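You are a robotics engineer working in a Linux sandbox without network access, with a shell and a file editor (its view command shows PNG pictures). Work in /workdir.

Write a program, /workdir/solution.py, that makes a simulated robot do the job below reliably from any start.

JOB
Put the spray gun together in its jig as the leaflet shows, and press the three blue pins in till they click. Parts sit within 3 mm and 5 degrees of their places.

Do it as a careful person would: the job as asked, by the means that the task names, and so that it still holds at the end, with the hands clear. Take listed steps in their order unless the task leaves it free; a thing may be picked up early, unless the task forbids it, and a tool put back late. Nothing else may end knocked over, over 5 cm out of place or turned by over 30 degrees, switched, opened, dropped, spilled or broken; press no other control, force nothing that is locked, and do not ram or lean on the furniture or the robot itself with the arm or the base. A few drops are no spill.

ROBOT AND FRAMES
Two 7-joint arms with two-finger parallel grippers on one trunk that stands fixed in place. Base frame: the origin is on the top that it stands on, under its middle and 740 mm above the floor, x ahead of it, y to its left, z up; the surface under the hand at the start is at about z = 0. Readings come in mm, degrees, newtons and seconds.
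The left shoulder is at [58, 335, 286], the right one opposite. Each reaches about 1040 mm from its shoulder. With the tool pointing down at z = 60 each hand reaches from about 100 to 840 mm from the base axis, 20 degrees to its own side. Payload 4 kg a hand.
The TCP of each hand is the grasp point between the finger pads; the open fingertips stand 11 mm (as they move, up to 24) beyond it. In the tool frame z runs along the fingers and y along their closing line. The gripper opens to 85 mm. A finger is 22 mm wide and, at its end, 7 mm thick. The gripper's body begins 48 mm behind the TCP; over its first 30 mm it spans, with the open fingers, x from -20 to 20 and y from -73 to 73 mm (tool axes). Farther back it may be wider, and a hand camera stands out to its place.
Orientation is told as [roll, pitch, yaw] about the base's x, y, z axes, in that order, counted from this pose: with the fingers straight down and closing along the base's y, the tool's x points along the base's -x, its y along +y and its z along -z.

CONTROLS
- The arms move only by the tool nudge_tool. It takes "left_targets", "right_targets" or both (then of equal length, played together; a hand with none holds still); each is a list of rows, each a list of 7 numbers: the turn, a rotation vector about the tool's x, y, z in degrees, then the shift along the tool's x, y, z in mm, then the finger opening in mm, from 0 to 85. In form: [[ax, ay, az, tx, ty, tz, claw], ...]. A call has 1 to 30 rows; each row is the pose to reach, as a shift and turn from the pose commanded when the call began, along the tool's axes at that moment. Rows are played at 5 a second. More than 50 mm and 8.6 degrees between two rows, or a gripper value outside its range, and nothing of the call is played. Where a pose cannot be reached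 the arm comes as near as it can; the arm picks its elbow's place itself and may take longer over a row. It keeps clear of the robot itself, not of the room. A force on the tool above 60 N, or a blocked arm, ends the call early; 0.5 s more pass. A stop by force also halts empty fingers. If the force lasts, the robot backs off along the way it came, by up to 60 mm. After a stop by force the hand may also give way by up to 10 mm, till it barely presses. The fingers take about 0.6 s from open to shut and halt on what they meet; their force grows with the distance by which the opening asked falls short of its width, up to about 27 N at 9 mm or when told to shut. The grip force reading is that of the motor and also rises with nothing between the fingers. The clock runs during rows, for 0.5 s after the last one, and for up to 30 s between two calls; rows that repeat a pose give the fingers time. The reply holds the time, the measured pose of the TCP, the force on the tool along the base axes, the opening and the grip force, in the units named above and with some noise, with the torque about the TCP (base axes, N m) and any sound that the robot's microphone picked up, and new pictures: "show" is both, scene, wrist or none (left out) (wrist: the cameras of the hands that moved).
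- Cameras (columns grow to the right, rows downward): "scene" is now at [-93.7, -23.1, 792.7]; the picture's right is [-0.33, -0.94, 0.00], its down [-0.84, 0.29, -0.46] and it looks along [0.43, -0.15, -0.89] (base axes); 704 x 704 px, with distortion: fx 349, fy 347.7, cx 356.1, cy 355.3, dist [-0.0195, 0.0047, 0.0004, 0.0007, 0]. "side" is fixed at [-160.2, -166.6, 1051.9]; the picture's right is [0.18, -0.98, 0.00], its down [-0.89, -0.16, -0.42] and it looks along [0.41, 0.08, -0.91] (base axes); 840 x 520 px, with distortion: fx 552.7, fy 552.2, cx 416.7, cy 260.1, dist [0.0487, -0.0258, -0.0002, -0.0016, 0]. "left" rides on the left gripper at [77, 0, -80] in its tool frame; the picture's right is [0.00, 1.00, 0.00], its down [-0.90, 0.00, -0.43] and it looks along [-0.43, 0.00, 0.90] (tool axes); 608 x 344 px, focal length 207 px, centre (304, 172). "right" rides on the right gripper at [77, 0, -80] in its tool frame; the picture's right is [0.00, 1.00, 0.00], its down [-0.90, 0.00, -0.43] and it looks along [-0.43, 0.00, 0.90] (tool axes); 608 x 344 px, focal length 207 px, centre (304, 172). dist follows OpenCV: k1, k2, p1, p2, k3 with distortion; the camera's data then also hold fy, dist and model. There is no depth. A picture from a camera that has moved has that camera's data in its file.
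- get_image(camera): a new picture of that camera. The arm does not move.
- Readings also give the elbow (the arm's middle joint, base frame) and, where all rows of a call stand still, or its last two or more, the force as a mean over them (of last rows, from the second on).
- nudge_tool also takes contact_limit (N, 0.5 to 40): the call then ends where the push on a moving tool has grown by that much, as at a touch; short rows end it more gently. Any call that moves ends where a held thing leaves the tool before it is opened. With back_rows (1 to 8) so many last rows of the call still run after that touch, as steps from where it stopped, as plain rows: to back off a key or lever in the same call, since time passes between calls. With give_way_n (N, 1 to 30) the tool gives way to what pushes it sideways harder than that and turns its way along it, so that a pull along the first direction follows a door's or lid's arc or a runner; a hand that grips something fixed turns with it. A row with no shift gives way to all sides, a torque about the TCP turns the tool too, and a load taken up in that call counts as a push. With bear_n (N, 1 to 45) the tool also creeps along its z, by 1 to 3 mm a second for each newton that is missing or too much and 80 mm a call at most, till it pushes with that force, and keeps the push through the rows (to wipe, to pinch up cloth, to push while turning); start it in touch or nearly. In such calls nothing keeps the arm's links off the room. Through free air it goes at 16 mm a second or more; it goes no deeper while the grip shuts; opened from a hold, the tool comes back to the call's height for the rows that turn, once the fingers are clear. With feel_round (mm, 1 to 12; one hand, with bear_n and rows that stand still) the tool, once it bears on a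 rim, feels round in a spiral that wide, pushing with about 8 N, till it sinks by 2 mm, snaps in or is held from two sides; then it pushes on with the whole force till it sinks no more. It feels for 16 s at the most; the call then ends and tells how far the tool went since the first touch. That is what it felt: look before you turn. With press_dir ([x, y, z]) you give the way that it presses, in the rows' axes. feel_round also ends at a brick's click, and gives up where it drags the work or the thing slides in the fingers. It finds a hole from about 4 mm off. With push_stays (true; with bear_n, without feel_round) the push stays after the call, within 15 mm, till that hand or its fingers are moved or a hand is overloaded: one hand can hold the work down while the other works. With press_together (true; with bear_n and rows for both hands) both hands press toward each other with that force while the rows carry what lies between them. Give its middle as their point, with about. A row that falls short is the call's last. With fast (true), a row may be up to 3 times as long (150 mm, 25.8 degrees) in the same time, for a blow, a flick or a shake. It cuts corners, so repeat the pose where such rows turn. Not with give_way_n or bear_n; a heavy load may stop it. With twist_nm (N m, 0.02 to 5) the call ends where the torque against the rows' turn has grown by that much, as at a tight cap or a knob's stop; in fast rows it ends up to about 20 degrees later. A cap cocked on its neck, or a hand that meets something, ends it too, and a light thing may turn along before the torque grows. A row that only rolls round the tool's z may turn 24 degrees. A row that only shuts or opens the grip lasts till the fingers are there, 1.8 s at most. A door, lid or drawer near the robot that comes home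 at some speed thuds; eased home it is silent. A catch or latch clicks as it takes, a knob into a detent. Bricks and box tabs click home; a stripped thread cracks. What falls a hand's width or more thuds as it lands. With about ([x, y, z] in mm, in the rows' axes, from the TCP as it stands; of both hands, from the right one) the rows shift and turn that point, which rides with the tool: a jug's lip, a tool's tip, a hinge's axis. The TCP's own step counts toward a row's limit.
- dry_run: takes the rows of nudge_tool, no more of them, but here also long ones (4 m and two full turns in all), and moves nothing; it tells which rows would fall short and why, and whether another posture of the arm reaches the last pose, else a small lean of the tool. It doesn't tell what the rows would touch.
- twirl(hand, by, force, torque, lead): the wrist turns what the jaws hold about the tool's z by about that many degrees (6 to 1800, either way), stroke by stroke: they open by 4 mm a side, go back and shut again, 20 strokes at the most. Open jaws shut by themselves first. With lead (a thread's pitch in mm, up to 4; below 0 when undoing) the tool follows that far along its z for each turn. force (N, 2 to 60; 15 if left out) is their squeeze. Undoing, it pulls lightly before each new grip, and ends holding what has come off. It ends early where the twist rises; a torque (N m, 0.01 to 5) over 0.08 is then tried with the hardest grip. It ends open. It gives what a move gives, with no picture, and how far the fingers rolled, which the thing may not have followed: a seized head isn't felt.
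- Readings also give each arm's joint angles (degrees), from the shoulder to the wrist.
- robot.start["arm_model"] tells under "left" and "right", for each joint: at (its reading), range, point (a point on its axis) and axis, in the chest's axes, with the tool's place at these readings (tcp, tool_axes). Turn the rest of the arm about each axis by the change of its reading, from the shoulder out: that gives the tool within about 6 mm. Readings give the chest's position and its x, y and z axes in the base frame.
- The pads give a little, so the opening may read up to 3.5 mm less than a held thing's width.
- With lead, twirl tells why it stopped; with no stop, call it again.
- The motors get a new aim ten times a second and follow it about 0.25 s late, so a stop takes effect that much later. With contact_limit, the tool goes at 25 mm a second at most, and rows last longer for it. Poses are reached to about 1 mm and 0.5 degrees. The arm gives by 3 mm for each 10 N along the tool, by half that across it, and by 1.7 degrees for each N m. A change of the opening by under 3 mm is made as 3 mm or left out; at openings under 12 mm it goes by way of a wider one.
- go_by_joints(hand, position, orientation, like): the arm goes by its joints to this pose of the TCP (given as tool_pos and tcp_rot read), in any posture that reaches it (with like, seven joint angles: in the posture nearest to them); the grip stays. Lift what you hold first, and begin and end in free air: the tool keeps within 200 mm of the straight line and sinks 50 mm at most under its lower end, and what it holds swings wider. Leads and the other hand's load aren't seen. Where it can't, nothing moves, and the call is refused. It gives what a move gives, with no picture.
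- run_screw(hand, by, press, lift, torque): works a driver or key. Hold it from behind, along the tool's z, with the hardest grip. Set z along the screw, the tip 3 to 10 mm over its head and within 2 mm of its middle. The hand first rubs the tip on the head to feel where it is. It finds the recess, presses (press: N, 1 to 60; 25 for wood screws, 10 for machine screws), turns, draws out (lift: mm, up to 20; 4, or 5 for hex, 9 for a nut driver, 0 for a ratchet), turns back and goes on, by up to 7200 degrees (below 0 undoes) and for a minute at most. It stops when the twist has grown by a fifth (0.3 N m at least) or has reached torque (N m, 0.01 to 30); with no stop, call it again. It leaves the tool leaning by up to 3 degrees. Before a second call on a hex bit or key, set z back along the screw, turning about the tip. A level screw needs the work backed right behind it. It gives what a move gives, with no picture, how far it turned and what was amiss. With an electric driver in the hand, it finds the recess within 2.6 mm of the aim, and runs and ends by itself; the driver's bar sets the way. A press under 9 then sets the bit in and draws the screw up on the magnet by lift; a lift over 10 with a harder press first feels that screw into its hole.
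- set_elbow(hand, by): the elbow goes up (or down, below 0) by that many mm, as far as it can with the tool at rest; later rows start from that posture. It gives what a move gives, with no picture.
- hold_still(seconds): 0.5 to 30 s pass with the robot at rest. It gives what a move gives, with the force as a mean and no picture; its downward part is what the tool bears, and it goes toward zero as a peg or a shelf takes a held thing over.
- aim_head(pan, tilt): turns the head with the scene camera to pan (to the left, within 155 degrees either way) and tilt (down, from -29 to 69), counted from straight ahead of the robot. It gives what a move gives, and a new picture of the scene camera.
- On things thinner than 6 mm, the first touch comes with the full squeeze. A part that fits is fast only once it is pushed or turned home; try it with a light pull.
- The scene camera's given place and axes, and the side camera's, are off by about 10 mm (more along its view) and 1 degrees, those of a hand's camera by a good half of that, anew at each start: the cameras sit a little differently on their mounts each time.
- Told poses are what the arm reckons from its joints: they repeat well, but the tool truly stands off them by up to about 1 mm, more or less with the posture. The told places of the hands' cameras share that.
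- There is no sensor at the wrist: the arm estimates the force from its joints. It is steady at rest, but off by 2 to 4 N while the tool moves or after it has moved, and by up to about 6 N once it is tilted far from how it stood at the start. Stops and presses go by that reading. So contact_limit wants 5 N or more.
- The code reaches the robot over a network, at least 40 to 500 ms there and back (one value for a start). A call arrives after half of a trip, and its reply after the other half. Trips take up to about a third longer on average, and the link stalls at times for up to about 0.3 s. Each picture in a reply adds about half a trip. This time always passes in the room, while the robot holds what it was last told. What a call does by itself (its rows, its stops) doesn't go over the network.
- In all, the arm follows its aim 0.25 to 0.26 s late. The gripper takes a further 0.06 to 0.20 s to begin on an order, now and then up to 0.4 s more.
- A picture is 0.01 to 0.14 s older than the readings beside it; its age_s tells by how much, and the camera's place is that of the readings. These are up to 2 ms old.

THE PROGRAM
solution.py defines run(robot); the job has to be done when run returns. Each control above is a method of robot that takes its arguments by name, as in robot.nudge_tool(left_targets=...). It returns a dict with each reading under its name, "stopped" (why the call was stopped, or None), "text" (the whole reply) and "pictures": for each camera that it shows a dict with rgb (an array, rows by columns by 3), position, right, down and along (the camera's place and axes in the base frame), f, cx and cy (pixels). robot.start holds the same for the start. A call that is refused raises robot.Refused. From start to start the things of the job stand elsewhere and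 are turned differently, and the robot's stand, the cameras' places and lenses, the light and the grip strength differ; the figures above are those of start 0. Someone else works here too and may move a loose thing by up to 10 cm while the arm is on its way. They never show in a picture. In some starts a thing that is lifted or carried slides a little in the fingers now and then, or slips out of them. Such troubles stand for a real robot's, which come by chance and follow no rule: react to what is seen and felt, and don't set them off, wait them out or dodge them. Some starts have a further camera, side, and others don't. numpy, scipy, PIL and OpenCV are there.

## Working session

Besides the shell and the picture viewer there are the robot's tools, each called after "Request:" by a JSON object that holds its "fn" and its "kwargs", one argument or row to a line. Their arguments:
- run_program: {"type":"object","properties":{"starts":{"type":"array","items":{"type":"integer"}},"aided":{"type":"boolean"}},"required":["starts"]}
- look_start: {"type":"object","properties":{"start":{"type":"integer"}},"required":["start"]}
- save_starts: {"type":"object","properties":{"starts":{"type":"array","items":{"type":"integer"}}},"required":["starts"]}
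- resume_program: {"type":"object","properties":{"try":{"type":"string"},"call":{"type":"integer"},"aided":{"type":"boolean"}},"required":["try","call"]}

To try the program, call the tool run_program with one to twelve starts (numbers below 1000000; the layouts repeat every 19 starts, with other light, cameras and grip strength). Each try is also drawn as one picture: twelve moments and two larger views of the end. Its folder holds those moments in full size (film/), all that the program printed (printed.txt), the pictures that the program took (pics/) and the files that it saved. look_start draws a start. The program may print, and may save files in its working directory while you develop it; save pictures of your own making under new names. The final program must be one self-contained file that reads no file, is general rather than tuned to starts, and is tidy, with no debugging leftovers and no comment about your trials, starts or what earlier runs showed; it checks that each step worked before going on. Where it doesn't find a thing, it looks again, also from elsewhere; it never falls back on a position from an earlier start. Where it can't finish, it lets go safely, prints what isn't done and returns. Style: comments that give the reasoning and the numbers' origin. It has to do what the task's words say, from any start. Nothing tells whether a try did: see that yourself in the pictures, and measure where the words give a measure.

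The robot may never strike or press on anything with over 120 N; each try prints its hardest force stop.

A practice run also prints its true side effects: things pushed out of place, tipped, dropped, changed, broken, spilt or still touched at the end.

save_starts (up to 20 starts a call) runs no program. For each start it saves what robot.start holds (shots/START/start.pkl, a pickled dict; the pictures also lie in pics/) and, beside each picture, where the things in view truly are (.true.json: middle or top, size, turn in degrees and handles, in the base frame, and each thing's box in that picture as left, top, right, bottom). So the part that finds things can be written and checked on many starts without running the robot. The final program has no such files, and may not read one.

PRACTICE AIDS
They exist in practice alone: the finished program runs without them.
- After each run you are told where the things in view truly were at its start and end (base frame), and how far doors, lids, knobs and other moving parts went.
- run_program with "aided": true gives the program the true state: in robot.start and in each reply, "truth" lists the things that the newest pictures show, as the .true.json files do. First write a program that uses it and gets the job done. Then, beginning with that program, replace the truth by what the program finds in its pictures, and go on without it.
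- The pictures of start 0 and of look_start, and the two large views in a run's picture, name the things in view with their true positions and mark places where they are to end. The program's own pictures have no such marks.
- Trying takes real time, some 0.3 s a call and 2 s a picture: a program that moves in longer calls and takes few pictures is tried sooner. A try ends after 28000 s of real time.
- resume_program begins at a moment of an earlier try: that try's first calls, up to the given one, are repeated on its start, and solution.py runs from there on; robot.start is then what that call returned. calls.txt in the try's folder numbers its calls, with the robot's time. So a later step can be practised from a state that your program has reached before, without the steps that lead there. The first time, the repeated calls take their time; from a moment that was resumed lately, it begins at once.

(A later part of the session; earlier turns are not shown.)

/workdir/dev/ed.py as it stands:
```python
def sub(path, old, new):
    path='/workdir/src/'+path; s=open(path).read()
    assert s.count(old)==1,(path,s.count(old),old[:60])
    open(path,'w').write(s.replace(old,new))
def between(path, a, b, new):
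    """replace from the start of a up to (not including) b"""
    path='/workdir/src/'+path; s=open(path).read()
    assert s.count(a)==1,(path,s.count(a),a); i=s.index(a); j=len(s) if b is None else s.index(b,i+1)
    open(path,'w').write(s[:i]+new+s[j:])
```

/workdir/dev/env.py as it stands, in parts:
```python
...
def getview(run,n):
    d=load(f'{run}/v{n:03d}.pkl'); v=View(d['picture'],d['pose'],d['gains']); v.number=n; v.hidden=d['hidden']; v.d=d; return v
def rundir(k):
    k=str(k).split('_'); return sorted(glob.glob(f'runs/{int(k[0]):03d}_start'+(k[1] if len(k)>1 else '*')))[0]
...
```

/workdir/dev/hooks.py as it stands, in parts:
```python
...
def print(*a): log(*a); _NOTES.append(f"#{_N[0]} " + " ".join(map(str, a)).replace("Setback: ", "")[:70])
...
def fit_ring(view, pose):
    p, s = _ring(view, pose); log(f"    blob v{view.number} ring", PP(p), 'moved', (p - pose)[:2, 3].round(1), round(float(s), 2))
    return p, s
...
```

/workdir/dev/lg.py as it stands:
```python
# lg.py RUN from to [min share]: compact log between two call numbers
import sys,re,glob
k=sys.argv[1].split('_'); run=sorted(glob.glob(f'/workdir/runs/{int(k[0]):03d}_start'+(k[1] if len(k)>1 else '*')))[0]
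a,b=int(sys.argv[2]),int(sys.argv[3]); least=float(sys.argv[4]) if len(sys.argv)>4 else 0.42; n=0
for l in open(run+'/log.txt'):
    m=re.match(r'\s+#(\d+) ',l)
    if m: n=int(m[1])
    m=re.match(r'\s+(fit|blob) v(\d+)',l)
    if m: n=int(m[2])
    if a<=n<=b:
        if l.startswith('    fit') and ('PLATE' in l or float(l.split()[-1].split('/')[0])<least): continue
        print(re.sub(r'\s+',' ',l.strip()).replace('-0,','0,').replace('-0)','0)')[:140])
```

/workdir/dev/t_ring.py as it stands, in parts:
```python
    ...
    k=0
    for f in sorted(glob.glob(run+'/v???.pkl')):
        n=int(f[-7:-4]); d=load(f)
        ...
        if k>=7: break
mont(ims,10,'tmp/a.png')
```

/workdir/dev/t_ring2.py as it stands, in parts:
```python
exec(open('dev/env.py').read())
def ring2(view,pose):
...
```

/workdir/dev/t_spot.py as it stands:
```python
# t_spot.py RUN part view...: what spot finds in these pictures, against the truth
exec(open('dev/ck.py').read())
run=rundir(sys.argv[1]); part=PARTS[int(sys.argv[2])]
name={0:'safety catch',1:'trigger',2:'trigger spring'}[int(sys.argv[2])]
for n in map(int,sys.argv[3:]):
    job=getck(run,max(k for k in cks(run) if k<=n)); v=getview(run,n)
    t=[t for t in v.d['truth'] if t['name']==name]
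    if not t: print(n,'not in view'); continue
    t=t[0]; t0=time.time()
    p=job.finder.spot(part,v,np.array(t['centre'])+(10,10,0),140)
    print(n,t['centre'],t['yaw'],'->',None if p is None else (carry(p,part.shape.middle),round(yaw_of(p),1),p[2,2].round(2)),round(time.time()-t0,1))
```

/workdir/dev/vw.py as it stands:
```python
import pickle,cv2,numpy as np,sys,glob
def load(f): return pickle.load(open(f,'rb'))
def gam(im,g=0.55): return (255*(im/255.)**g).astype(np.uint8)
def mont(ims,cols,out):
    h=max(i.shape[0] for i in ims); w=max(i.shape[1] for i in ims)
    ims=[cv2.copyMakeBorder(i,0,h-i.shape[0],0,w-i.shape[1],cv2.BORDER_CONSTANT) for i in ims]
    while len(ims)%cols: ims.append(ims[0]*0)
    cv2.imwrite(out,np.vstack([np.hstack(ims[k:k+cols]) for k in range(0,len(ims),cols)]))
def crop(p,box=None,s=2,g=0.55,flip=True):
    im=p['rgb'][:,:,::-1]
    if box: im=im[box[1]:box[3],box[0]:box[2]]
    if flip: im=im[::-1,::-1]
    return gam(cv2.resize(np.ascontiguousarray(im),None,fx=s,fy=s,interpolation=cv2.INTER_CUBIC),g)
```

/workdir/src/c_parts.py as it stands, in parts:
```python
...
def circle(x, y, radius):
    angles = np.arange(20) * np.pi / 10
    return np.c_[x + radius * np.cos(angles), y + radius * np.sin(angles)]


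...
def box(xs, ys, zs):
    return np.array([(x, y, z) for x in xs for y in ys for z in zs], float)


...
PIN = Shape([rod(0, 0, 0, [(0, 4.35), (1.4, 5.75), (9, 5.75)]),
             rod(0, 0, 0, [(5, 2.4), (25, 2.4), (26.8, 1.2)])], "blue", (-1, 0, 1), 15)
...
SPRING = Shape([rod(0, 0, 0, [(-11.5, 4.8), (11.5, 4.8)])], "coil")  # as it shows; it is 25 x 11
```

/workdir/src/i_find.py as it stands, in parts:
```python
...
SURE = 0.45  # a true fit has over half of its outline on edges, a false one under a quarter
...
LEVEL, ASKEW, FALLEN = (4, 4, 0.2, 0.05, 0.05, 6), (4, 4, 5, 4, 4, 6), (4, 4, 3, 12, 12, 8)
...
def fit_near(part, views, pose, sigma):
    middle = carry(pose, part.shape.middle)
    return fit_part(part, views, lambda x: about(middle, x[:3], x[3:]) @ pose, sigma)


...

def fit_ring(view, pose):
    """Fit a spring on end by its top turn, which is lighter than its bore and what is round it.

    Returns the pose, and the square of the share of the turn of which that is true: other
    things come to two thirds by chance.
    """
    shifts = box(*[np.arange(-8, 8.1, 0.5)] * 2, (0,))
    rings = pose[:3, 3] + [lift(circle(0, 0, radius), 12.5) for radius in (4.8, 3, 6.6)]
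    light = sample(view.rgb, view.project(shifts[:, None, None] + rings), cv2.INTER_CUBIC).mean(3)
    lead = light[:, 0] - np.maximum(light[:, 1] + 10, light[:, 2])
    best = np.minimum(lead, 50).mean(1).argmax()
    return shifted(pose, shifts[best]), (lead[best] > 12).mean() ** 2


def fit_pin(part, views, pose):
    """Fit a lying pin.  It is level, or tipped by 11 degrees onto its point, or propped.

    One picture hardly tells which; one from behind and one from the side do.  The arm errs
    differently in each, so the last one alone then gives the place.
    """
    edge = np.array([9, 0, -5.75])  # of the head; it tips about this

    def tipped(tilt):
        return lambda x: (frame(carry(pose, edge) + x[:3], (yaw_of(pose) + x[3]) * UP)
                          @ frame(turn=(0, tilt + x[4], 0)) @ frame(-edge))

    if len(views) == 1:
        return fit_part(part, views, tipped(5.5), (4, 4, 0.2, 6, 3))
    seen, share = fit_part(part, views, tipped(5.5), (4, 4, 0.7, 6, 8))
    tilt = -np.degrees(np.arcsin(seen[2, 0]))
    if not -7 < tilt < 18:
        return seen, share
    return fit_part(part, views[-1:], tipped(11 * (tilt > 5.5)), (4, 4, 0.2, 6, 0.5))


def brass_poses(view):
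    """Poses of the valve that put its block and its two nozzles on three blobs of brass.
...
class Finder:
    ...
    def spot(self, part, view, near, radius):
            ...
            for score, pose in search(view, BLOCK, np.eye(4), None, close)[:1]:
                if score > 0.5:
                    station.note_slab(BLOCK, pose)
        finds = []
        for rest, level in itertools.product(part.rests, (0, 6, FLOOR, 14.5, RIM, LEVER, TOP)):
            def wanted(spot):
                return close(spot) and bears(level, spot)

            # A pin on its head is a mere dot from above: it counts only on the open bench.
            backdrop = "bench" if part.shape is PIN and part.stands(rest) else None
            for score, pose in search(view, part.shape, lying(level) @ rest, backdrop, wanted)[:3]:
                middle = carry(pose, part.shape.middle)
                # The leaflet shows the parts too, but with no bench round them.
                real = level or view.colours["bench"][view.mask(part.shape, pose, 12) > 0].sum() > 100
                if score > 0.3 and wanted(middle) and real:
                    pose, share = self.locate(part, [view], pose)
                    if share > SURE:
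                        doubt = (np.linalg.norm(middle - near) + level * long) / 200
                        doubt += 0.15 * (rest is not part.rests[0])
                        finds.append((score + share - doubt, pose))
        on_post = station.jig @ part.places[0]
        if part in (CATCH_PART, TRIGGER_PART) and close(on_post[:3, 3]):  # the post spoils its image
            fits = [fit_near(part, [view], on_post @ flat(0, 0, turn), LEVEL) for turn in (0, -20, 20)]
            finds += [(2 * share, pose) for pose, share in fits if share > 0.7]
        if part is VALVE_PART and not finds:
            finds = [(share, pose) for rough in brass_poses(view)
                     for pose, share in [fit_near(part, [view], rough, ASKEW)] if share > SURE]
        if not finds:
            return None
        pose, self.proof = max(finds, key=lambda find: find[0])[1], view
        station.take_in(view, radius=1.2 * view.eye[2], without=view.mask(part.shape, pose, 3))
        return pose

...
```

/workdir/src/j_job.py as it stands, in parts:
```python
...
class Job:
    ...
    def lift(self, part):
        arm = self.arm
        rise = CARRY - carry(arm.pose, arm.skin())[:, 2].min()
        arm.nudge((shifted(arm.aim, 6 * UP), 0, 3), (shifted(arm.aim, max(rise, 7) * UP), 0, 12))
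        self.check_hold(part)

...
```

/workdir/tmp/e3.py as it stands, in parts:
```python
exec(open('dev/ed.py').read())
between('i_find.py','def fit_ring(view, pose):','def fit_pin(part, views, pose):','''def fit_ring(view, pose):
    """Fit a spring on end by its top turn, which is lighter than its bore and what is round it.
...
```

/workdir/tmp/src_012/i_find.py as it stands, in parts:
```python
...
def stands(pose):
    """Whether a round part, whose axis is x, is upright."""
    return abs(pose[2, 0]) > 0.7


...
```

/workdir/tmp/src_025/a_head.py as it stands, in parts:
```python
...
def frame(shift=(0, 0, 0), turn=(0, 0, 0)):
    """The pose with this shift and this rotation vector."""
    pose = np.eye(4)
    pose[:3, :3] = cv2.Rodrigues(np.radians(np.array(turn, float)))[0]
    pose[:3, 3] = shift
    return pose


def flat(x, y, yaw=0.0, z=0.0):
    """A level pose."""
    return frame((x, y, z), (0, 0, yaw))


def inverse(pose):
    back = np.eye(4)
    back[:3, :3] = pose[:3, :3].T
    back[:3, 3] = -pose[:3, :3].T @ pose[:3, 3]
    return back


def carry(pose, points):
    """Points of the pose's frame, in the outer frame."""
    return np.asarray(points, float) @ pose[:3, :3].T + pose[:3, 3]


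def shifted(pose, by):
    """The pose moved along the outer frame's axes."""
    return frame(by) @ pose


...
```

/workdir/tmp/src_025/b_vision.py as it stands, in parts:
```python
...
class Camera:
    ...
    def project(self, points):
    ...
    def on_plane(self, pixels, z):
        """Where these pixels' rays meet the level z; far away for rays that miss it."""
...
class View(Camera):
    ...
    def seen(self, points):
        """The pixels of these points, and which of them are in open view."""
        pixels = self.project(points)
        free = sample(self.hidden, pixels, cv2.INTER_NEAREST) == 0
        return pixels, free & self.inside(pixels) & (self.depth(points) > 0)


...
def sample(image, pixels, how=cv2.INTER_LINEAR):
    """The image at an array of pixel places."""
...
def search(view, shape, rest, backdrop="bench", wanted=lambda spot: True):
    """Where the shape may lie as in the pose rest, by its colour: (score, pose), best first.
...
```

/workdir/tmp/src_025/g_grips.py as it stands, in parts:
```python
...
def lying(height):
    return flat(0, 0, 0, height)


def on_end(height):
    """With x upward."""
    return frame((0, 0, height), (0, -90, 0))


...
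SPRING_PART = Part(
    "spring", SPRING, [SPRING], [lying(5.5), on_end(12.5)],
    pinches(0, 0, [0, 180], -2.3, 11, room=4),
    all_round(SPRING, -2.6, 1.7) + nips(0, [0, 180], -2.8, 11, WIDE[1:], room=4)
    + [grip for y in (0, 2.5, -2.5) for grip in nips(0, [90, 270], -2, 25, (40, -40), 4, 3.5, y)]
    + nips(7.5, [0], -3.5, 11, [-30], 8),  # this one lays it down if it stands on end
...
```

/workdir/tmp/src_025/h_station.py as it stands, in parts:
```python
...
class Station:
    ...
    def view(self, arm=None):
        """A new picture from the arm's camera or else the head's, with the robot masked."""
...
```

Request:
{"fn": "run_program", "kwargs": {
  "starts": [44,45],
  "aided": true
}}

```text
start 44: the program ran to its end; ended at 950 s after 307 calls; force stops 0; side effects: none; picture: runs/026_start44/film.png
truly, at the start (base frame, mm): safety catch middle [218.0, 24.0, 10.0], turned 117.0 degrees; trigger middle [355.0, 134.0, 10.0], turned -91.0 degrees; gun valve middle [400.0, 165.0, 10.0], turned -89.0 degrees; gun cover middle [307.0, -383.0, 7.0], turned 136.0 degrees; trigger spring middle [329.0, 222.0, 25.0], turned -90.0 degrees; push pin middle [177.0, 294.0, 6.0], turned 2.0 degrees; push pin middle [493.0, 3.0, 6.0], turned -97.0 degrees; push pin middle [145.0, 79.0, 6.0], turned -104.0 degrees; leaflet middle [621.0, -91.0, 133.0], turned -92.0 degrees; gun shell middle [364.0, -99.0, 20.0], turned -90.0 degrees; parts block middle [307.0, 222.0, 11.0], turned -90.0 degrees; plunger seal middle [340.0, 377.0, 5.0], turned -90.0 degrees; pump manifold middle [440.0, 430.0, 28.0], turned -90.0 degrees; brass ring middle [270.0, 377.0, 5.0], turned -90.0 degrees; plunger seal middle [340.0, 441.0, 5.0], turned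 -90.0 degrees; brass ring middle [270.0, 441.0, 5.0], turned -90.0 degrees
truly, at the end (base frame, mm): safety catch middle [297.0, -126.0, 19.0], turned -90.0 degrees; trigger middle [353.0, -99.0, 20.0], turned -90.0 degrees; gun valve middle [400.0, 165.0, 10.0], turned -89.0 degrees; gun cover middle [307.0, -383.0, 7.0], turned 136.0 degrees; trigger spring middle [344.0, -114.0, 19.0], turned 97.0 degrees; push pin middle [177.0, 294.0, 6.0], turned 2.0 degrees; push pin middle [493.0, 3.0, 6.0], turned -97.0 degrees; push pin middle [145.0, 79.0, 6.0], turned -104.0 degrees; brass ring middle [270.0, 505.0, 5.0], turned -90.0 degrees; plunger seal middle [340.0, 505.0, 5.0], turned -90.0 degrees; brass ring middle [270.0, 441.0, 5.0], turned -90.0 degrees; ceramic plunger middle [340.0, 835.0, 20.0], turned -90.0 degrees; plunger seal middle [340.0, 441.0, 5.0], turned -90.0 degrees; brass ring middle [270.0, 377.0, 5.0], turned -90.0 degrees; ceramic plunger middle [340.0, 893.0, 20.0], turned -90.0 degrees
#54 stopped (right hand): the held thing left the tool. | #78 stopped (right hand): the held thing left the tool. | #105 STOOD (18, -20, 6). | #210 the spring isn't to be seen. | #304 the spring isn't to be seen. | #306 Not done: spring [950s]

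start 45: the program ran to its end; ended at 836 s after 273 calls; force stops 0; side effects: none; picture: runs/026_start45/film.png
truly, at the start (base frame, mm): safety catch middle [209.0, 172.0, 10.0], turned 1.0 degrees; trigger middle [235.0, -25.0, 10.0], turned -89.0 degrees; gun valve middle [377.0, 45.0, 10.0], turned -90.0 degrees; gun cover middle [352.0, -504.0, 7.0], turned -30.0 degrees; trigger spring middle [387.0, 125.0, 25.0], turned -90.0 degrees; push pin middle [512.0, 209.0, 6.0], turned 88.0 degrees; push pin middle [232.0, 23.0, 6.0], turned 155.0 degrees; push pin middle [530.0, 57.0, 6.0], turned -89.0 degrees; leaflet middle [596.0, -184.0, 133.0], turned -89.0 degrees; pump manifold middle [440.0, 330.0, 28.0], turned -90.0 degrees; parts block middle [365.0, 125.0, 11.0], turned -90.0 degrees; gun shell middle [364.0, -199.0, 20.0], turned -90.0 degrees; plunger seal middle [340.0, 277.0, 5.0], turned -90.0 degrees; plunger seal middle [340.0, 341.0, 5.0], turned -90.0 degrees; brass ring middle [270.0, 277.0, 5.0], turned -90.0 degrees; brass ring middle [270.0, 341.0, 5.0], turned -90.0 degrees
truly, at the end (base frame, mm): safety catch middle [298.0, -227.0, 19.0], turned -90.0 degrees; trigger middle [354.0, -199.0, 20.0], turned -90.0 degrees; gun valve middle [377.0, 44.0, 10.0], turned -90.0 degrees; gun cover middle [352.0, -504.0, 7.0], turned -30.0 degrees; trigger spring middle [179.0, 140.0, 13.0], turned 95.0 degrees; push pin middle [512.0, 209.0, 6.0], turned 88.0 degrees; push pin middle [186.0, -54.0, 6.0], turned -113.0 degrees; push pin middle [530.0, 57.0, 6.0], turned -89.0 degrees; ceramic plunger middle [340.0, 851.0, 20.0], turned -90.0 degrees; brass ring middle [270.0, 405.0, 5.0], turned -90.0 degrees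; plunger seal middle [340.0, 405.0, 5.0], turned -90.0 degrees
#81 STOOD None. | #181 the spring isn't to be seen. | #270 the spring isn't to be seen. | #271 Not done: spring [835s]
```

```bash
cd /workdir; python3 dev/lg.py 26_45 76 100 | cut -c1-130; python3 - <<'E'
exec(open('dev/env.py').read())
ims=[]
for r,a in (('26_45',81),('26_44',105)):
    run=rundir(r); k=0
    for f in sorted(glob.glob(run+'/v???.pkl')):
        n=int(f[-7:-4])
        if n<a: continue
        v=getview(run,n); t=[t for t in v.d['truth'] if t['name']=='trigger spring']
        if not t or v.d['tool'] is None: continue
        c=np.array(t[0]['centre'])
        if np.linalg.norm(v.eye-c)>200 or not v.seen(c[None])[1][0]: continue
        p,s=fit_ring(v,frame(c)@on_end(0))
        F=search(v,SPRING,lying(6*(r=='26_44'))@on_end(12.5),None,lambda s:np.linalg.norm((s-c)[:2])<140)
        print(r,n,c,(p[:2,3]-c[:2]),round(s,2),[(round(s,2),int(np.linalg.norm((p[:3,3]-c)[:2]))) for s,p in F[:5]])
        u=v.project(c).astype(int); cr=v.rgb[max(u[1]-30,0):u[1]+30,max(u[0]-30,0):u[0]+30,::-1]
        im=cv2.resize(np.uint8(np.clip(cr,0,255)),(240,240),interpolation=cv2.INTER_CUBIC); cv2.putText(im,f'{n} {s:.2f}',(2,14),0,.5,(0,0,255),1); ims.append(im); k+=1
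        if k==5: break
mont(ims,5,'tmp/a.png')
E
```

```text
#76 238s l nu (179.9,119.5,70.9|-90,0,60) gap 10.4 F[0, -2, -2] off[0.1 0.1 0. ]
TRUTH trigger spring [180, 140, 53, -90, 0]
REFUSED go_by_joints [198. 140. 80.] [ 57. 37. 34. 125. -37. 60. 5.] go_by_joints was refused: it found no way there; nothing move
REFUSED go_by_joints [196. 138. 79.] [ 57. 44. 29. 115. -30. 70. 24.] go_by_joints was refused: it found no way there; nothing mov
#77 247s l go (194.9,135.2,78.1|120,26,-39) q[56,49,23,107,-22,77,42] off[-0.9 0.2 1.2]
TRUTH trigger spring [175, 149, 63, 11, 102]
#78 249s l go (198.3,140.0,79.7|180,0,-30) q[59,37,36,126,-38,60,7] off[-1. 0. 0.9]
TRUTH trigger spring [179, 140, 59, 53, 90]
#79 253s l nu (198.4,139.8,33.7|180,0,-30) gap 10.7 F[1, 0, 2] off[-1.1 -0.2 1. ]
TRUTH trigger spring [179, 140, 13, 51, 90]
lower spring short 0.3
#80 254s l nu (198.1,139.7,32.6|180,0,-30) gap 16.5 F[1, 0, 0] off[-1.4 -0.3 -0.2]
TRUTH trigger spring [179, 140, 13, 95, 90]
#81 257s l nu (207.3,140.2,76.1|180,0,-30) gap 84.7 F[0, -2, -2]
Setback: STOOD None.
===== spring at call 81
options (180.1,140.1,5.5|[0. 0. 0.]) 120 rD0:3.8 rD1:3.8 lF77:17.4 lF80:17.4 rub 23.9
#82 264s l go (181.2,515.3,274.2|165,0,-7) q[47,26,126,122,-14,74,101]
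#83 267s l go (173.4,640.4,340.2|160,0,0) q[7,14,96,99,-14,82,110]
#84 272s r go (441.4,-217.7,176.1|223,0,15) q[-38,28,-65,118,33,39,-3]
#85 279s r go (162.2,109.7,61.8|240,0,25) q[58,39,-36,128,101,32,-118]
options (360.5,126.5,25.5|[ 0. 0. -88.5]) 120 rD0:1.0 rD1:1.0 lD0:4.7 lD1:4.7 rub 0.6
#87 285s r go (343.2,96.4,82.2|240,0,25) q[32,38,-32,117,80,17,-70]
#89 294s r go (243.0,-336.6,234.2|217,0,10) q[-110,36,-132,135,27,63,0]
#90 297s r go (172.9,-640.5,340.2|200,0,0) q[-134,27,-95,96,27,87,58]
options (364.9,-199.1,5.5|[0. 0. 0.]) 120 rD0:0.4 rD1:0.5 lD0:6.0 lD1:6.0 rub 51.3
#97 316s r go (381.3,-257.9,108.4|133,0,21) q[-1,27,-42,132,62,45,-136]
#98 318s r go (347.3,-168.8,61.5|120,0,25) q[40,36,-15,124,49,44,-155]
blob v99 coil (454.7,-171.1,11.5|[ -0. -0. -178.5]) moved [-5.4 -3.4] 0.23
options (430.0,-100.0,5.5|[0. 0. 0.]) 120 rD0:0.6 rD1:0.6 lD0:5.6 lD1:5.6 rub 77.4
#100 323s r go (413.3,-70.5,62.0|120,0,25) q[43,44,-15,100,41,56,-143]
options (430.0,-300.0,5.5|[0. 0. 0.]) 120 rD0:0.4 rD1:0.5 rF2:14.4 rF38:14.5 rub 22.2
26_45 86 [179. 140.  13.] [0. 0.] 1.0 []
26_45 185 [179. 140.  13.] [0. 0.] 1.0 []
26_44 110 [ 344. -114.   19.] [0. 0.] 0.9 [(0.25, 6), (0.2, 113), (0.2, 124), (0.16, 73)]
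26_44 124 [ 344. -114.   19.] [0.5 0. ] 0.36 [(0.44, 0), (0.21, 80), (0.14, 90)]
26_44 126 [ 344. -114.   19.] [0.  1.5] 0.06 [(0.4, 3), (0.22, 123)]
26_44 144 [ 344. -114.   19.] [-2.  -3.5] 1.0 [(0.77, 5), (0.32, 70), (0.24, 108), (0.21, 104), (0.13, 92)]
26_44 213 [ 344. -114.   19.] [0.5 0.5] 0.42 [(0.46, 3), (0.27, 71), (0.26, 74), (0.24, 82)]
```

View /workdir/tmp/a.png

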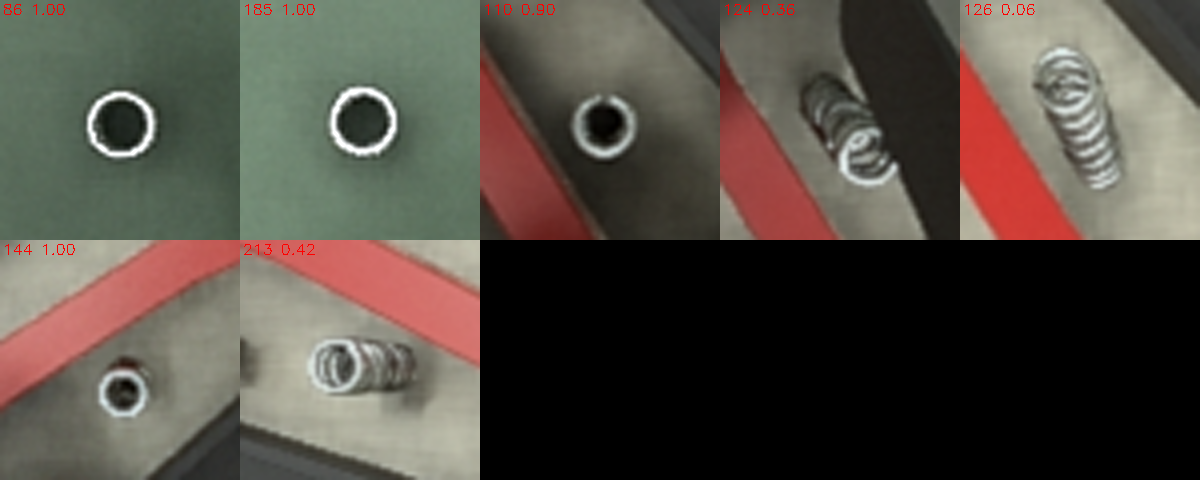

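```bash
cd /workdir; cat > tmp/e4.py <<'E'
exec(open('dev/ed.py').read())
between('i_find.py','def fit_ring(view, pose):','def fit_pin(part, views, pose):','''def fit_ring(view, pose):
    """Find a spring on end by its top turn, which is lighter than its bore and what is round it.

    Returns the pose, and the cube of the share of the turn of which that is true: other
    things come to two thirds by chance.
    """
    shifts = box(range(-88, 89), range(-88, 89), (0,))
    rings = pose[:3, 3] + [lift(circle(0, 0, radius), 12.5) for radius in (4.8, 3, 6.6)]
    light = sample(view.rgb.mean(2), view.project(shifts[:, None, None] + rings), cv2.INTER_CUBIC)
    lead = light[:, 0] - np.maximum(light[:, 1] + 10, light[:, 2])
    best = np.minimum(lead, 50).mean(1).argmax()
    return shifted(pose, shifts[best]), (lead[best] > 12).mean() ** 3


''')
sub('i_find.py','''            # A pin on its head is a mere dot from above: it counts only on the open bench.
            backdrop = "bench" if part.shape is PIN and part.stands(rest) else None
            for score, pose in search(view, part.shape, lying(level) @ rest, backdrop, wanted)[:3]:
''','''            if part is SPRING_PART and part.stands(rest):
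                rough = [fit_ring(view, flat(*near[:2], 0, level) @ rest)[::-1]]
            else:  # a pin on its head is a mere dot from above: it counts only on the open bench
                backdrop = "bench" if part.stands(rest) else None
                rough = search(view, part.shape, lying(level) @ rest, backdrop, wanted)[:3]
            for score, pose in rough:
''')
sub('i_find.py','''            finds = [(share, pose) for rough in brass_poses(view)
                     for pose, share in [fit_near(part, [view], rough, ASKEW)] if share > SURE]
''','''            fits = [fit_near(part, [view], pose, ASKEW) for pose in brass_poses(view)]
            finds = [(share, pose) for pose, share in fits if share > SURE]
''')
E
python3 tmp/e4.py; python3 dev/t_spot.py 25_41 2 98 104 241 245 383 388;  python3 dev/t_spot.py 25_42 2 83 85 90 92 96 110; python3 dev/t_spot.py 26_45 2 86 185; python3 dev/t_spot.py 26_44 2 110 124 144 213
cat > dev/t_ring2.py <<'E'
exec(open('dev/env.py').read())
neg=[]
for run in sorted(glob.glob('runs/022*')+glob.glob('runs/026_start45')):
    for f in sorted(glob.glob(run+'/v???.pkl'))[::3]:
        n=int(f[-7:-4]); v=getview(run,n)
        if v.d['tool'] is None or v.d['load'] is not None or v.d['plate'] is None or v.pose[2,2]>-0.9: continue
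        c=v.on_plane(v.centre,0)
        for lv in (0,10,20):
            q,sh=fit_ring(v,flat(*c[:2],0,lv)@on_end(12.5)); neg.append((round(sh,2),run[5:],n,lv,carry(inverse(v.d['jig']),q[:3,3]).round()))
neg.sort(key=lambda a:-a[0]); print(len(neg))
for a in neg[:14]: print(*a)
E
time python3 dev/t_ring2.py
```

```text
98 [369.0, -136.0, 19.0] 43.0 -> None 2.4
104 [369.0, -136.0, 19.0] 43.0 -> (array([ 369. , -135. ,   18.5]), 0.0, np.float64(0.0)) 2.5
241 [369.0, -136.0, 19.0] 43.0 -> None 2.4
245 [369.0, -136.0, 19.0] 43.0 -> None 1.7
383 [369.0, -136.0, 19.0] 43.0 -> (array([ 369. , -136. ,   18.5]), 0.0, np.float64(0.0)) 2.1
388 [369.0, -136.0, 19.0] 43.0 -> None 1.7
83 [364.0, -162.0, 19.0] -177.0 -> None 2.6
85 [364.0, -162.0, 19.0] -177.0 -> (array([ 365. , -162. ,   18.5]), 0.0, np.float64(0.0)) 3.3
90 [364.0, -162.0, 19.0] -177.0 -> (array([ 361. , -163. ,   18.5]), 0.0, np.float64(0.0)) 4.0
92 [364.0, -162.0, 19.0] -177.0 -> None 2.7
96 [364.0, -162.0, 19.0] -177.0 -> (array([ 367. , -163. ,   18.5]), 0.0, np.float64(0.0)) 3.1
110 [364.0, -162.0, 19.0] -177.0 -> None 2.5
86 [179.0, 140.0, 13.0] 95.0 -> (array([179. , 140. ,  12.5]), 0.0, np.float64(0.0)) 2.0
185 [179.0, 140.0, 13.0] 95.0 -> (array([179. , 140. ,  12.5]), 0.0, np.float64(0.0)) 2.2
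110 [344.0, -114.0, 19.0] 97.0 -> (array([ 344. , -114. ,   18.5]), 0.0, np.float64(0.0)) 2.6
124 [344.0, -114.0, 19.0] 97.0 -> None 2.2
144 [344.0, -114.0, 19.0] 97.0 -> (array([ 342. , -118. ,   18.5]), 0.0, np.float64(0.0)) 3.4
213 [344.0, -114.0, 19.0] 97.0 -> None 2.3
243
0.51 022_start34 79 20 [ 36. -63.  33.]
0.51 022_start35 94 0 [-72.  59.  13.]
0.51 022_start35 135 0 [-73.  59.  13.]
0.51 022_start35 159 0 [-74.  59.  13.]
0.51 026_start45 99 20 [ 31. -68.  32.]
0.42 022_start32 43 10 [-142. -129.   22.]
0.34 022_start30 75 20 [ 36. -63.  33.]
0.34 022_start32 43 20 [-135. -131.   32.]
0.34 022_start35 85 0 [-72.  60.  13.]
0.34 022_start35 104 0 [-73.  59.  13.]
0.34 022_start35 165 0 [-72.  59.  13.]
0.27 022_start31 36 20 [ 30. -71.  33.]
0.27 022_start32 58 20 [ 37. -84.  33.]
0.27 022_start33 96 20 [ 36. -65.  33.]
real	0m53.193s
user	0m47.778s
sys	0m8.618s
```

```bash
cd /workdir; sed -i 's/light = sample(view.rgb.mean(2), view.project(shifts/light = sample(view.rgb.min(2), view.project(shifts/' src/i_find.py; sed -i "s/for lv in (0,10,20)/for lv in (0,10,20,29)/; s/if v.d\['tool'\] is None or/if len(v.d['fitted'])>3 or v.d['tool'] is None or/; s/\[::3\]/[::2]/" dev/t_ring2.py; python3 dev/t_ring2.py | head -8;  python3 dev/t_spot.py 25_41 2 104 245 383 388 | cut -c1-70;  python3 dev/t_spot.py 25_42 2 85 90 96 110| cut -c1-70; python3 dev/t_spot.py 26_45 2 86 185| cut -c1-70; python3 dev/t_spot.py 26_44 2 110 144| cut -c1-70;  python3 dev/build.py dev/hooks.py dev/stand.py; rm -rf runs/025_start39
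```

```text
428
0.73 022_start32 28 0 [-82.  58.  12.]
0.73 022_start33 61 20 [ 32. -59.  33.]
0.73 022_start33 61 29 [ 30. -48.  42.]
0.61 022_start32 72 20 [ 31. -58.  33.]
0.61 022_start36 28 20 [ 36. -82.  33.]
0.51 022_start29 47 20 [ 32. -59.  33.]
0.51 022_start30 42 20 [ 31. -59.  33.]
104 [369.0, -136.0, 19.0] 43.0 -> (array([ 369. , -135. ,   18.5]), 0.
245 [369.0, -136.0, 19.0] 43.0 -> None 2.2
383 [369.0, -136.0, 19.0] 43.0 -> (array([ 369. , -136. ,   18.5]), 0.
388 [369.0, -136.0, 19.0] 43.0 -> None 1.4
85 [364.0, -162.0, 19.0] -177.0 -> (array([ 365. , -162. ,   18.5]), 0
90 [364.0, -162.0, 19.0] -177.0 -> (array([ 361. , -163. ,   18.5]), 0
96 [364.0, -162.0, 19.0] -177.0 -> (array([ 367. , -163. ,   18.5]), 0
110 [364.0, -162.0, 19.0] -177.0 -> None 2.7
86 [179.0, 140.0, 13.0] 95.0 -> (array([179. , 140. ,  12.5]), 0.0, np
185 [179.0, 140.0, 13.0] 95.0 -> (array([179. , 140. ,  12.5]), 0.0, n
110 [344.0, -114.0, 19.0] 97.0 -> (array([ 344. , -114. ,   18.5]), 0.
144 [344.0, -114.0, 19.0] 97.0 -> (array([ 342. , -118. ,   18.5]), 0.
```

```bash
cd /workdir; sed -i 's/light = sample(view.rgb.min(2), view.project(shifts/light = sample(view.rgb.mean(2), view.project(shifts/; s/(lead\[best\] > 12).mean() \*\* 3/(lead[best] > 25).mean() ** 2/; s/np.minimum(lead, 50).mean(1).argmax()/np.minimum(lead, 60).mean(1).argmax()/; s/the cube of the share/the square of the share/' src/i_find.py; python3 dev/t_ring2.py | head -8;  python3 dev/t_spot.py 25_41 2 104 245 383 388 | cut -c1-70;  python3 dev/t_spot.py 25_42 2 85 90 96 110| cut -c1-70; python3 dev/t_spot.py 26_45 2 86 185| cut -c1-70; python3 dev/t_spot.py 26_44 2 110 144| cut -c1-70
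```

```text
428
0.64 022_start29 47 29 [ 30. -48.  42.]
0.56 022_start30 42 20 [ 31. -59.  33.]
0.56 022_start35 163 0 [-73.  59.  13.]
0.56 022_start36 55 20 [ 30. -60.  33.]
0.49 022_start31 36 29 [ 29. -68.  42.]
0.49 022_start32 72 20 [ 31. -58.  33.]
0.49 022_start33 61 29 [ 30. -48.  42.]
104 [369.0, -136.0, 19.0] 43.0 -> (array([ 369. , -135. ,   18.5]), 0.
245 [369.0, -136.0, 19.0] 43.0 -> (array([ 369. , -136. ,   18.5]), 0.
383 [369.0, -136.0, 19.0] 43.0 -> (array([ 369. , -136. ,   18.5]), 0.
388 [369.0, -136.0, 19.0] 43.0 -> None 1.7
85 [364.0, -162.0, 19.0] -177.0 -> (array([ 365. , -162. ,   18.5]), 0
90 [364.0, -162.0, 19.0] -177.0 -> (array([ 361. , -163. ,   18.5]), 0
96 [364.0, -162.0, 19.0] -177.0 -> (array([ 367. , -163. ,   18.5]), 0
110 [364.0, -162.0, 19.0] -177.0 -> None 2.2
86 [179.0, 140.0, 13.0] 95.0 -> (array([179. , 140. ,  12.5]), 0.0, np
185 [179.0, 140.0, 13.0] 95.0 -> (array([179. , 140. ,  12.5]), 0.0, n
110 [344.0, -114.0, 19.0] 97.0 -> (array([ 344. , -114. ,   18.5]), 0.
144 [344.0, -114.0, 19.0] 97.0 -> (array([ 342. , -118. ,   18.5]), 0.
```

```bash
cd /workdir; cat > tmp/e5.py <<'E'
exec(open('dev/ed.py').read())
sub('i_find.py','''    Returns the pose, and the square of the share of the turn of which that is true: other
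    things come to two thirds by chance.
''','''    Returns the pose, and the share of the turn of which that is true, to the fourth power:
    the round end of a lever can come to 0.8.
''')
sub('i_find.py','(lead[best] > 25).mean() ** 2','(lead[best] > 25).mean() ** 4')
E
python3 tmp/e5.py; python3 dev/t_spot.py 25_41 2 104 245 383 | cut -c1-70;  python3 dev/t_spot.py 25_42 2 85 90 96| cut -c1-70; python3 dev/t_spot.py 26_45 2 86 185| cut -c1-70; python3 dev/t_spot.py 26_44 2 110 144| cut -c1-70; python3 dev/build.py dev/hooks.py dev/stand.py
```

```text
104 [369.0, -136.0, 19.0] 43.0 -> (array([ 369. , -135. ,   18.5]), 0.
245 [369.0, -136.0, 19.0] 43.0 -> None 1.8
383 [369.0, -136.0, 19.0] 43.0 -> None 1.2
85 [364.0, -162.0, 19.0] -177.0 -> (array([ 365. , -162. ,   18.5]), 0
90 [364.0, -162.0, 19.0] -177.0 -> (array([ 361. , -163. ,   18.5]), 0
96 [364.0, -162.0, 19.0] -177.0 -> None 2.1
86 [179.0, 140.0, 13.0] 95.0 -> (array([179. , 140. ,  12.5]), 0.0, np
185 [179.0, 140.0, 13.0] 95.0 -> (array([179. , 140. ,  12.5]), 0.0, n
110 [344.0, -114.0, 19.0] 97.0 -> (array([ 344. , -114. ,   18.5]), 0.
144 [344.0, -114.0, 19.0] 97.0 -> None 2.4
```

Request:
{"fn": "run_program", "kwargs": {
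  "starts": [44,45],
  "aided": true
}}

```text
start 44: the program ran to its end; ended at 1110 s after 332 calls; force stops 0; side effects: none; picture: runs/027_start44/film.png
truly, at the start (base frame, mm): safety catch middle [218.0, 24.0, 10.0], turned 117.0 degrees; trigger middle [355.0, 134.0, 10.0], turned -91.0 degrees; gun valve middle [400.0, 165.0, 10.0], turned -89.0 degrees; gun cover middle [307.0, -383.0, 7.0], turned 136.0 degrees; trigger spring middle [329.0, 222.0, 25.0], turned -90.0 degrees; push pin middle [177.0, 294.0, 6.0], turned 2.0 degrees; push pin middle [493.0, 3.0, 6.0], turned -97.0 degrees; push pin middle [145.0, 79.0, 6.0], turned -104.0 degrees; leaflet middle [621.0, -91.0, 133.0], turned -92.0 degrees; gun shell middle [364.0, -99.0, 20.0], turned -90.0 degrees; parts block middle [307.0, 222.0, 11.0], turned -90.0 degrees; plunger seal middle [340.0, 377.0, 5.0], turned -90.0 degrees; pump manifold middle [440.0, 430.0, 28.0], turned -90.0 degrees; brass ring middle [270.0, 377.0, 5.0], turned -90.0 degrees; plunger seal middle [340.0, 441.0, 5.0], turned -90.0 degrees; brass ring middle [270.0, 441.0, 5.0], turned -90.0 degrees
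truly, at the end (base frame, mm): safety catch middle [298.0, -127.0, 19.0], turned -89.0 degrees; trigger middle [354.0, -99.0, 20.0], turned -90.0 degrees; gun valve middle [400.0, 165.0, 10.0], turned -89.0 degrees; gun cover middle [307.0, -383.0, 7.0], turned 136.0 degrees; trigger spring middle [346.0, -24.0, 19.0], turned -19.0 degrees; push pin middle [177.0, 294.0, 6.0], turned 2.0 degrees; push pin middle [493.0, 3.0, 6.0], turned -97.0 degrees; push pin middle [145.0, 79.0, 6.0], turned -104.0 degrees; brass ring middle [270.0, 505.0, 5.0], turned -90.0 degrees; plunger seal middle [340.0, 505.0, 5.0], turned -90.0 degrees; brass ring middle [270.0, 441.0, 5.0], turned -90.0 degrees; ceramic plunger middle [340.0, 835.0, 20.0], turned -90.0 degrees; plunger seal middle [340.0, 441.0, 5.0], turned -90.0 degrees; brass ring middle [270.0, 377.0, 5.0], turned -90.0 degrees; ceramic plunger middle [340.0, 893.0, 20.0], turned -90.0 degrees
#89 stopped (left hand): the held thing left the tool. | #159 STOOD None. | #186 the arm finds no free way. | #195 stopped (right hand): the held thing left the tool. | #228 STOOD (-75, -20, 6). | #329 the spring isn't to be seen. | #330 Not done: spring [1110s]

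start 45: the program ran to its end; ended at 1025 s after 314 calls; force stops 0; side effects: none; picture: runs/027_start45/film.png
truly, at the start (base frame, mm): safety catch middle [209.0, 172.0, 10.0], turned 1.0 degrees; trigger middle [235.0, -25.0, 10.0], turned -89.0 degrees; gun valve middle [377.0, 45.0, 10.0], turned -90.0 degrees; gun cover middle [352.0, -504.0, 7.0], turned -30.0 degrees; trigger spring middle [387.0, 125.0, 25.0], turned -90.0 degrees; push pin middle [512.0, 209.0, 6.0], turned 88.0 degrees; push pin middle [232.0, 23.0, 6.0], turned 155.0 degrees; push pin middle [530.0, 57.0, 6.0], turned -89.0 degrees; leaflet middle [596.0, -184.0, 133.0], turned -89.0 degrees; pump manifold middle [440.0, 330.0, 28.0], turned -90.0 degrees; parts block middle [365.0, 125.0, 11.0], turned -90.0 degrees; gun shell middle [364.0, -199.0, 20.0], turned -90.0 degrees; plunger seal middle [340.0, 277.0, 5.0], turned -90.0 degrees; plunger seal middle [340.0, 341.0, 5.0], turned -90.0 degrees; brass ring middle [270.0, 277.0, 5.0], turned -90.0 degrees; brass ring middle [270.0, 341.0, 5.0], turned -90.0 degrees
truly, at the end (base frame, mm): safety catch middle [298.0, -226.0, 19.0], turned -90.0 degrees; trigger middle [354.0, -199.0, 20.0], turned -90.0 degrees; gun valve middle [377.0, 45.0, 10.0], turned -90.0 degrees; gun cover middle [352.0, -504.0, 7.0], turned -30.0 degrees; trigger spring middle [341.0, -230.0, 19.0], turned -47.0 degrees; push pin middle [512.0, 209.0, 6.0], turned 88.0 degrees; push pin middle [232.0, 23.0, 6.0], turned 155.0 degrees; push pin middle [530.0, 57.0, 6.0], turned -89.0 degrees; ceramic plunger middle [340.0, 851.0, 20.0], turned -90.0 degrees; brass ring middle [270.0, 405.0, 5.0], turned -90.0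 degrees; plunger seal middle [340.0, 405.0, 5.0], turned -90.0 degrees
#82 STOOD None. | #121 STOOD (18, -20, 6). | #151 DRAG spring | #160 the fingers don't get down to the spring. | #186 DRAG spring | #214 DRAG spring | #303 the spring isn't to be seen. | #311 the fingers don't get down to the spring. | #313 Not done: spring [1025s]
```

```bash
cd /workdir; python3 dev/lg.py 27_45 121 162 | grep -v " go \| nu " | cut -c1-130; python3 - <<'E'
exec(open('dev/env.py').read())
ims=[]
for r,a in (('27_45',121),('27_44',228)):
    run=rundir(r); k=0
    for f in sorted(glob.glob(run+'/v???.pkl')):
        n=int(f[-7:-4])
        if n<a: continue
        v=getview(run,n); t=[t for t in v.d['truth'] if t['name']=='trigger spring']
        if not t or v.d['tool'] is None: continue
        c=np.array(t[0]['centre'])
        if np.linalg.norm(v.eye-c)>200 or not v.seen(c[None])[1][0]: continue
        p,s=fit_ring(v,frame(c)@on_end(0))
        print(r,n,c,(p[:2,3]-c[:2]),round(s**.25,2))
        u=v.project(c).astype(int); cr=v.rgb[max(u[1]-30,0):u[1]+30,max(u[0]-30,0):u[0]+30,::-1]
        im=cv2.resize(np.uint8(np.clip(cr,0,255)),(240,240),interpolation=cv2.INTER_CUBIC); cv2.putText(im,f'{n} {s**.25:.2f}',(2,14),0,.5,(0,0,255),1); ims.append(im); k+=1
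        if k==5: break
mont(ims,5,'tmp/a.png')
E
```

```text
Setback: STOOD (18, -20, 6).
===== spring at call 121
blob v124 coil (420.7,-174.3,19.5|[ 0. 0. -9.2]) moved [0.5 4.2] 0.3
sits spring False
options (345.0,-216.9,5.5|[0. 0. 0.]) 120 rD0:1.2 rD1:1.2 lD0:6.1 lD1:6.1 rub 56.2
blob v126 ring (343.0,-213.9,12.5|[ -0. -90. -0.]) moved [-2. 3.] 1.0
blob v126 ring (343.0,-213.9,18.5|[ -0. -90. -0.]) moved [-2. 3.] 0.41
blob v126 ring (343.0,-213.9,18.5|[ -0. -90. -0.]) moved [0. 0.] 0.41
blob v126 ring (343.0,-214.9,22.5|[ -0. -90. -0.]) moved [-2. 2.] 0.13
blob v126 ring (343.0,-214.9,27.0|[ -0. -90. -0.]) moved [-2. 2.] 0.04
blob v126 ring (293.0,-231.9,32.5|[ -0. -90. -0.]) moved [-52. -15.] 0.13
blob v126 ring (298.0,-229.9,41.5|[ -0. -90. -0.]) moved [-47. -13.] 0.06
blob v126 ring (417.0,-142.9,46.5|[ -0. -90. -0.]) moved [72. 74.] 0.02
options (361.1,126.5,25.5|[ 0. 0. -88.5]) 120 rD0:1.0 rD1:1.0 lD0:4.7 lD1:4.7 rub 0.6
blob v128 coil (471.9,125.8,5.5|[ -0. -0. -120.]) moved [-0.2 8.1] 0.23
blob v128 ring (347.1,124.5,12.5|[ -0. -90. -0.]) moved [-14. -2.] 0.0
blob v128 ring (347.1,124.5,18.5|[ -0. -90. -0.]) moved [-14. -2.] 0.0
blob v128 ring (348.1,124.5,22.5|[ -0. -90. -0.]) moved [-13. -2.] 0.0
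blob v128 ring (441.1,135.5,27.0|[ -0. -90. -0.]) moved [80. 9.] 0.0
blob v128 ring (449.1,86.5,32.5|[ -0. -90. -0.]) moved [ 88. -40.] 0.0
blob v128 ring (422.1,38.5,41.5|[ -0. -90. -0.]) moved [ 61. -88.] 0.0
blob v128 ring (419.1,42.5,46.5|[ -0. -90. -0.]) moved [ 58. -84.] 0.0
options (430.0,-100.0,5.5|[0. 0. 0.]) 120 rD0:0.6 rD1:0.6 lD0:5.6 lD1:5.6 rub 74.4
blob v140 ring (440.0,-18.0,12.5|[ -0. -90. -0.]) moved [10. 82.] 0.03
blob v140 ring (439.0,-22.0,18.5|[ -0. -90. -0.]) moved [ 9. 78.] 0.03
blob v140 ring (439.0,-24.0,22.5|[ -0. -90. -0.]) moved [ 9. 76.] 0.01
blob v140 ring (438.0,-27.0,27.0|[ -0. -90. -0.]) moved [ 8. 73.] 0.02
blob v140 ring (438.0,-31.0,32.5|[ -0. -90. -0.]) moved [ 8. 69.] 0.01
blob v140 ring (438.0,-23.0,41.5|[ -0. -90. -0.]) moved [ 8. 77.] 0.0
blob v140 ring (436.0,-39.0,46.5|[ -0. -90. -0.]) moved [ 6. 61.] 0.0
options (430.0,-300.0,5.5|[0. 0. 0.]) 120 rD0:0.4 rD1:0.5 rF2:14.4 rF38:14.5 rub 17.4
blob v142 ring (505.0,-344.0,12.5|[ -0. -90. -0.]) moved [ 75. -44.] 0.01
blob v142 ring (502.0,-343.0,18.5|[ -0. -90. -0.]) moved [ 72. -43.] 0.03
blob v142 ring (516.0,-332.0,22.5|[ -0. -90. -0.]) moved [ 86. -32.] 0.0
blob v142 ring (496.0,-340.0,27.0|[ -0. -90. -0.]) moved [ 66. -40.] 0.0
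blob v142 ring (493.0,-338.0,32.5|[ -0. -90. -0.]) moved [ 63. -38.] 0.01
blob v142 ring (348.0,-306.0,41.5|[ -0. -90. -0.]) moved [-82. -6.] 0.0
blob v142 ring (497.0,-215.0,46.5|[ -0. -90. -0.]) moved [67. 85.] 0.01
options (240.0,-300.0,5.5|[0. 0. 0.]) 120 lD0:6.7 lD1:6.7 rF77:17.4 rF80:17.5 rub 0.1
blob v146 coil (350.9,-209.8,11.5|[ -0. -0. -139.5]) moved [ 0.7 -1.1] 0.58
blob v146 ring (297.0,-278.0,12.5|[ -0. -90. -0.]) moved [57. 22.] 0.01
blob v146 ring (295.0,-279.0,18.5|[ -0. -90. -0.]) moved [55. 21.] 0.0
blob v146 ring (283.0,-222.0,22.5|[ -0. -90. -0.]) moved [43. 78.] 0.0
blob v146 ring (328.0,-221.0,27.0|[ -0. -90. -0.]) moved [88. 79.] 0.0
blob v146 ring (288.0,-227.0,32.5|[ -0. -90. -0.]) moved [48. 73.] 0.0
blob v146 ring (278.0,-245.0,41.5|[ -0. -90. -0.]) moved [38. 55.] 0.0
blob v146 ring (283.0,-236.0,46.5|[ -0. -90. -0.]) moved [43. 64.] 0.0
options (350.9,-209.8,11.5|[ -0. -0. -139.5]) 0 lF12:43.5 lF49:43.5 rF12:45.6 rF49:45.6 rub 9.9
TRUTH trigger spring [344, -214, 18, -90, 90]
TRUTH trigger spring [336, -223, 19, -142, 90]
TRUTH trigger spring [333, -223, 19, -141, 90]
DRAG spring
dragged from (350.9,-209.8,11.5|[ -0. -0. -139.5]) to (340.3,-218.9,11.5|[ -0. -0. -139.5])
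options (340.3,-218.9,11.5|[ -0. -0. -139.5]) 120 lD0:4.3 lD1:4.3 rD1:5.5 rD0:5.5 rub 11.3
blob v153 coil (335.7,-228.4,11.5|[ 0. 0. -57.]) moved [ 0.8 -7.3] 0.22
blob v153 coil (457.5,-151.2,11.5|[ 0. 0. -36.]) moved [-3.2 -4.8] 0.24
blob v153 ring (333.3,-223.9,12.5|[ -0. -90. -0.]) moved [-7. -5.] 0.81
blob v153 ring (333.3,-222.9,18.5|[ -0. -90. -0.]) moved [-7. -4.] 0.52
blob v153 ring (333.3,-222.9,18.5|[ -0. -90. -0.]) moved [0. 0.] 0.52
blob v153 ring (333.3,-222.9,22.5|[ -0. -90. -0.]) moved [-7. -4.] 0.41
blob v153 ring (333.3,-222.9,27.0|[ -0. -90. -0.]) moved [-7. -4.] 0.18
blob v153 ring (291.3,-231.9,32.5|[ -0. -90. -0.]) moved [-49. -13.] 0.09
blob v153 ring (295.3,-230.9,41.5|[ -0. -90. -0.]) moved [-45. -12.] 0.06
blob v153 ring (296.3,-229.9,46.5|[ -0. -90. -0.]) moved [-44. -11.] 0.04
options (333.3,-222.9,18.5|[ -0. -90. -0.]) 0 rF94:36.8 lF94:40.2 lF94:42.8 rF94:43.1 rub 2.6
blob v153 ring (333.3,-222.9,18.5|[ 90.7 -52.4 90.7]) moved [0. 0.] 0.52
Setback: the fingers don't get down to the spring.
===== spring at call 161
27_45 124 [ 344. -214.   19.] [-56. -18.] 0.45
27_45 126 [ 344. -214.   19.] [-1.  0.] 0.95
27_45 140 [ 344. -214.   19.] [-31.  54.] 0.25
27_45 153 [ 333. -223.   19.] [0. 0.] 0.85
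27_45 159 [ 333. -223.   19.] [ 1. -1.] 0.6
27_44 231 [346. -24.  19.] [-28.  78.] 0.2
27_44 233 [346. -24.  19.] [0. 0.] 0.1
27_44 245 [346. -24.  19.] [0. 0.] 0.3
```

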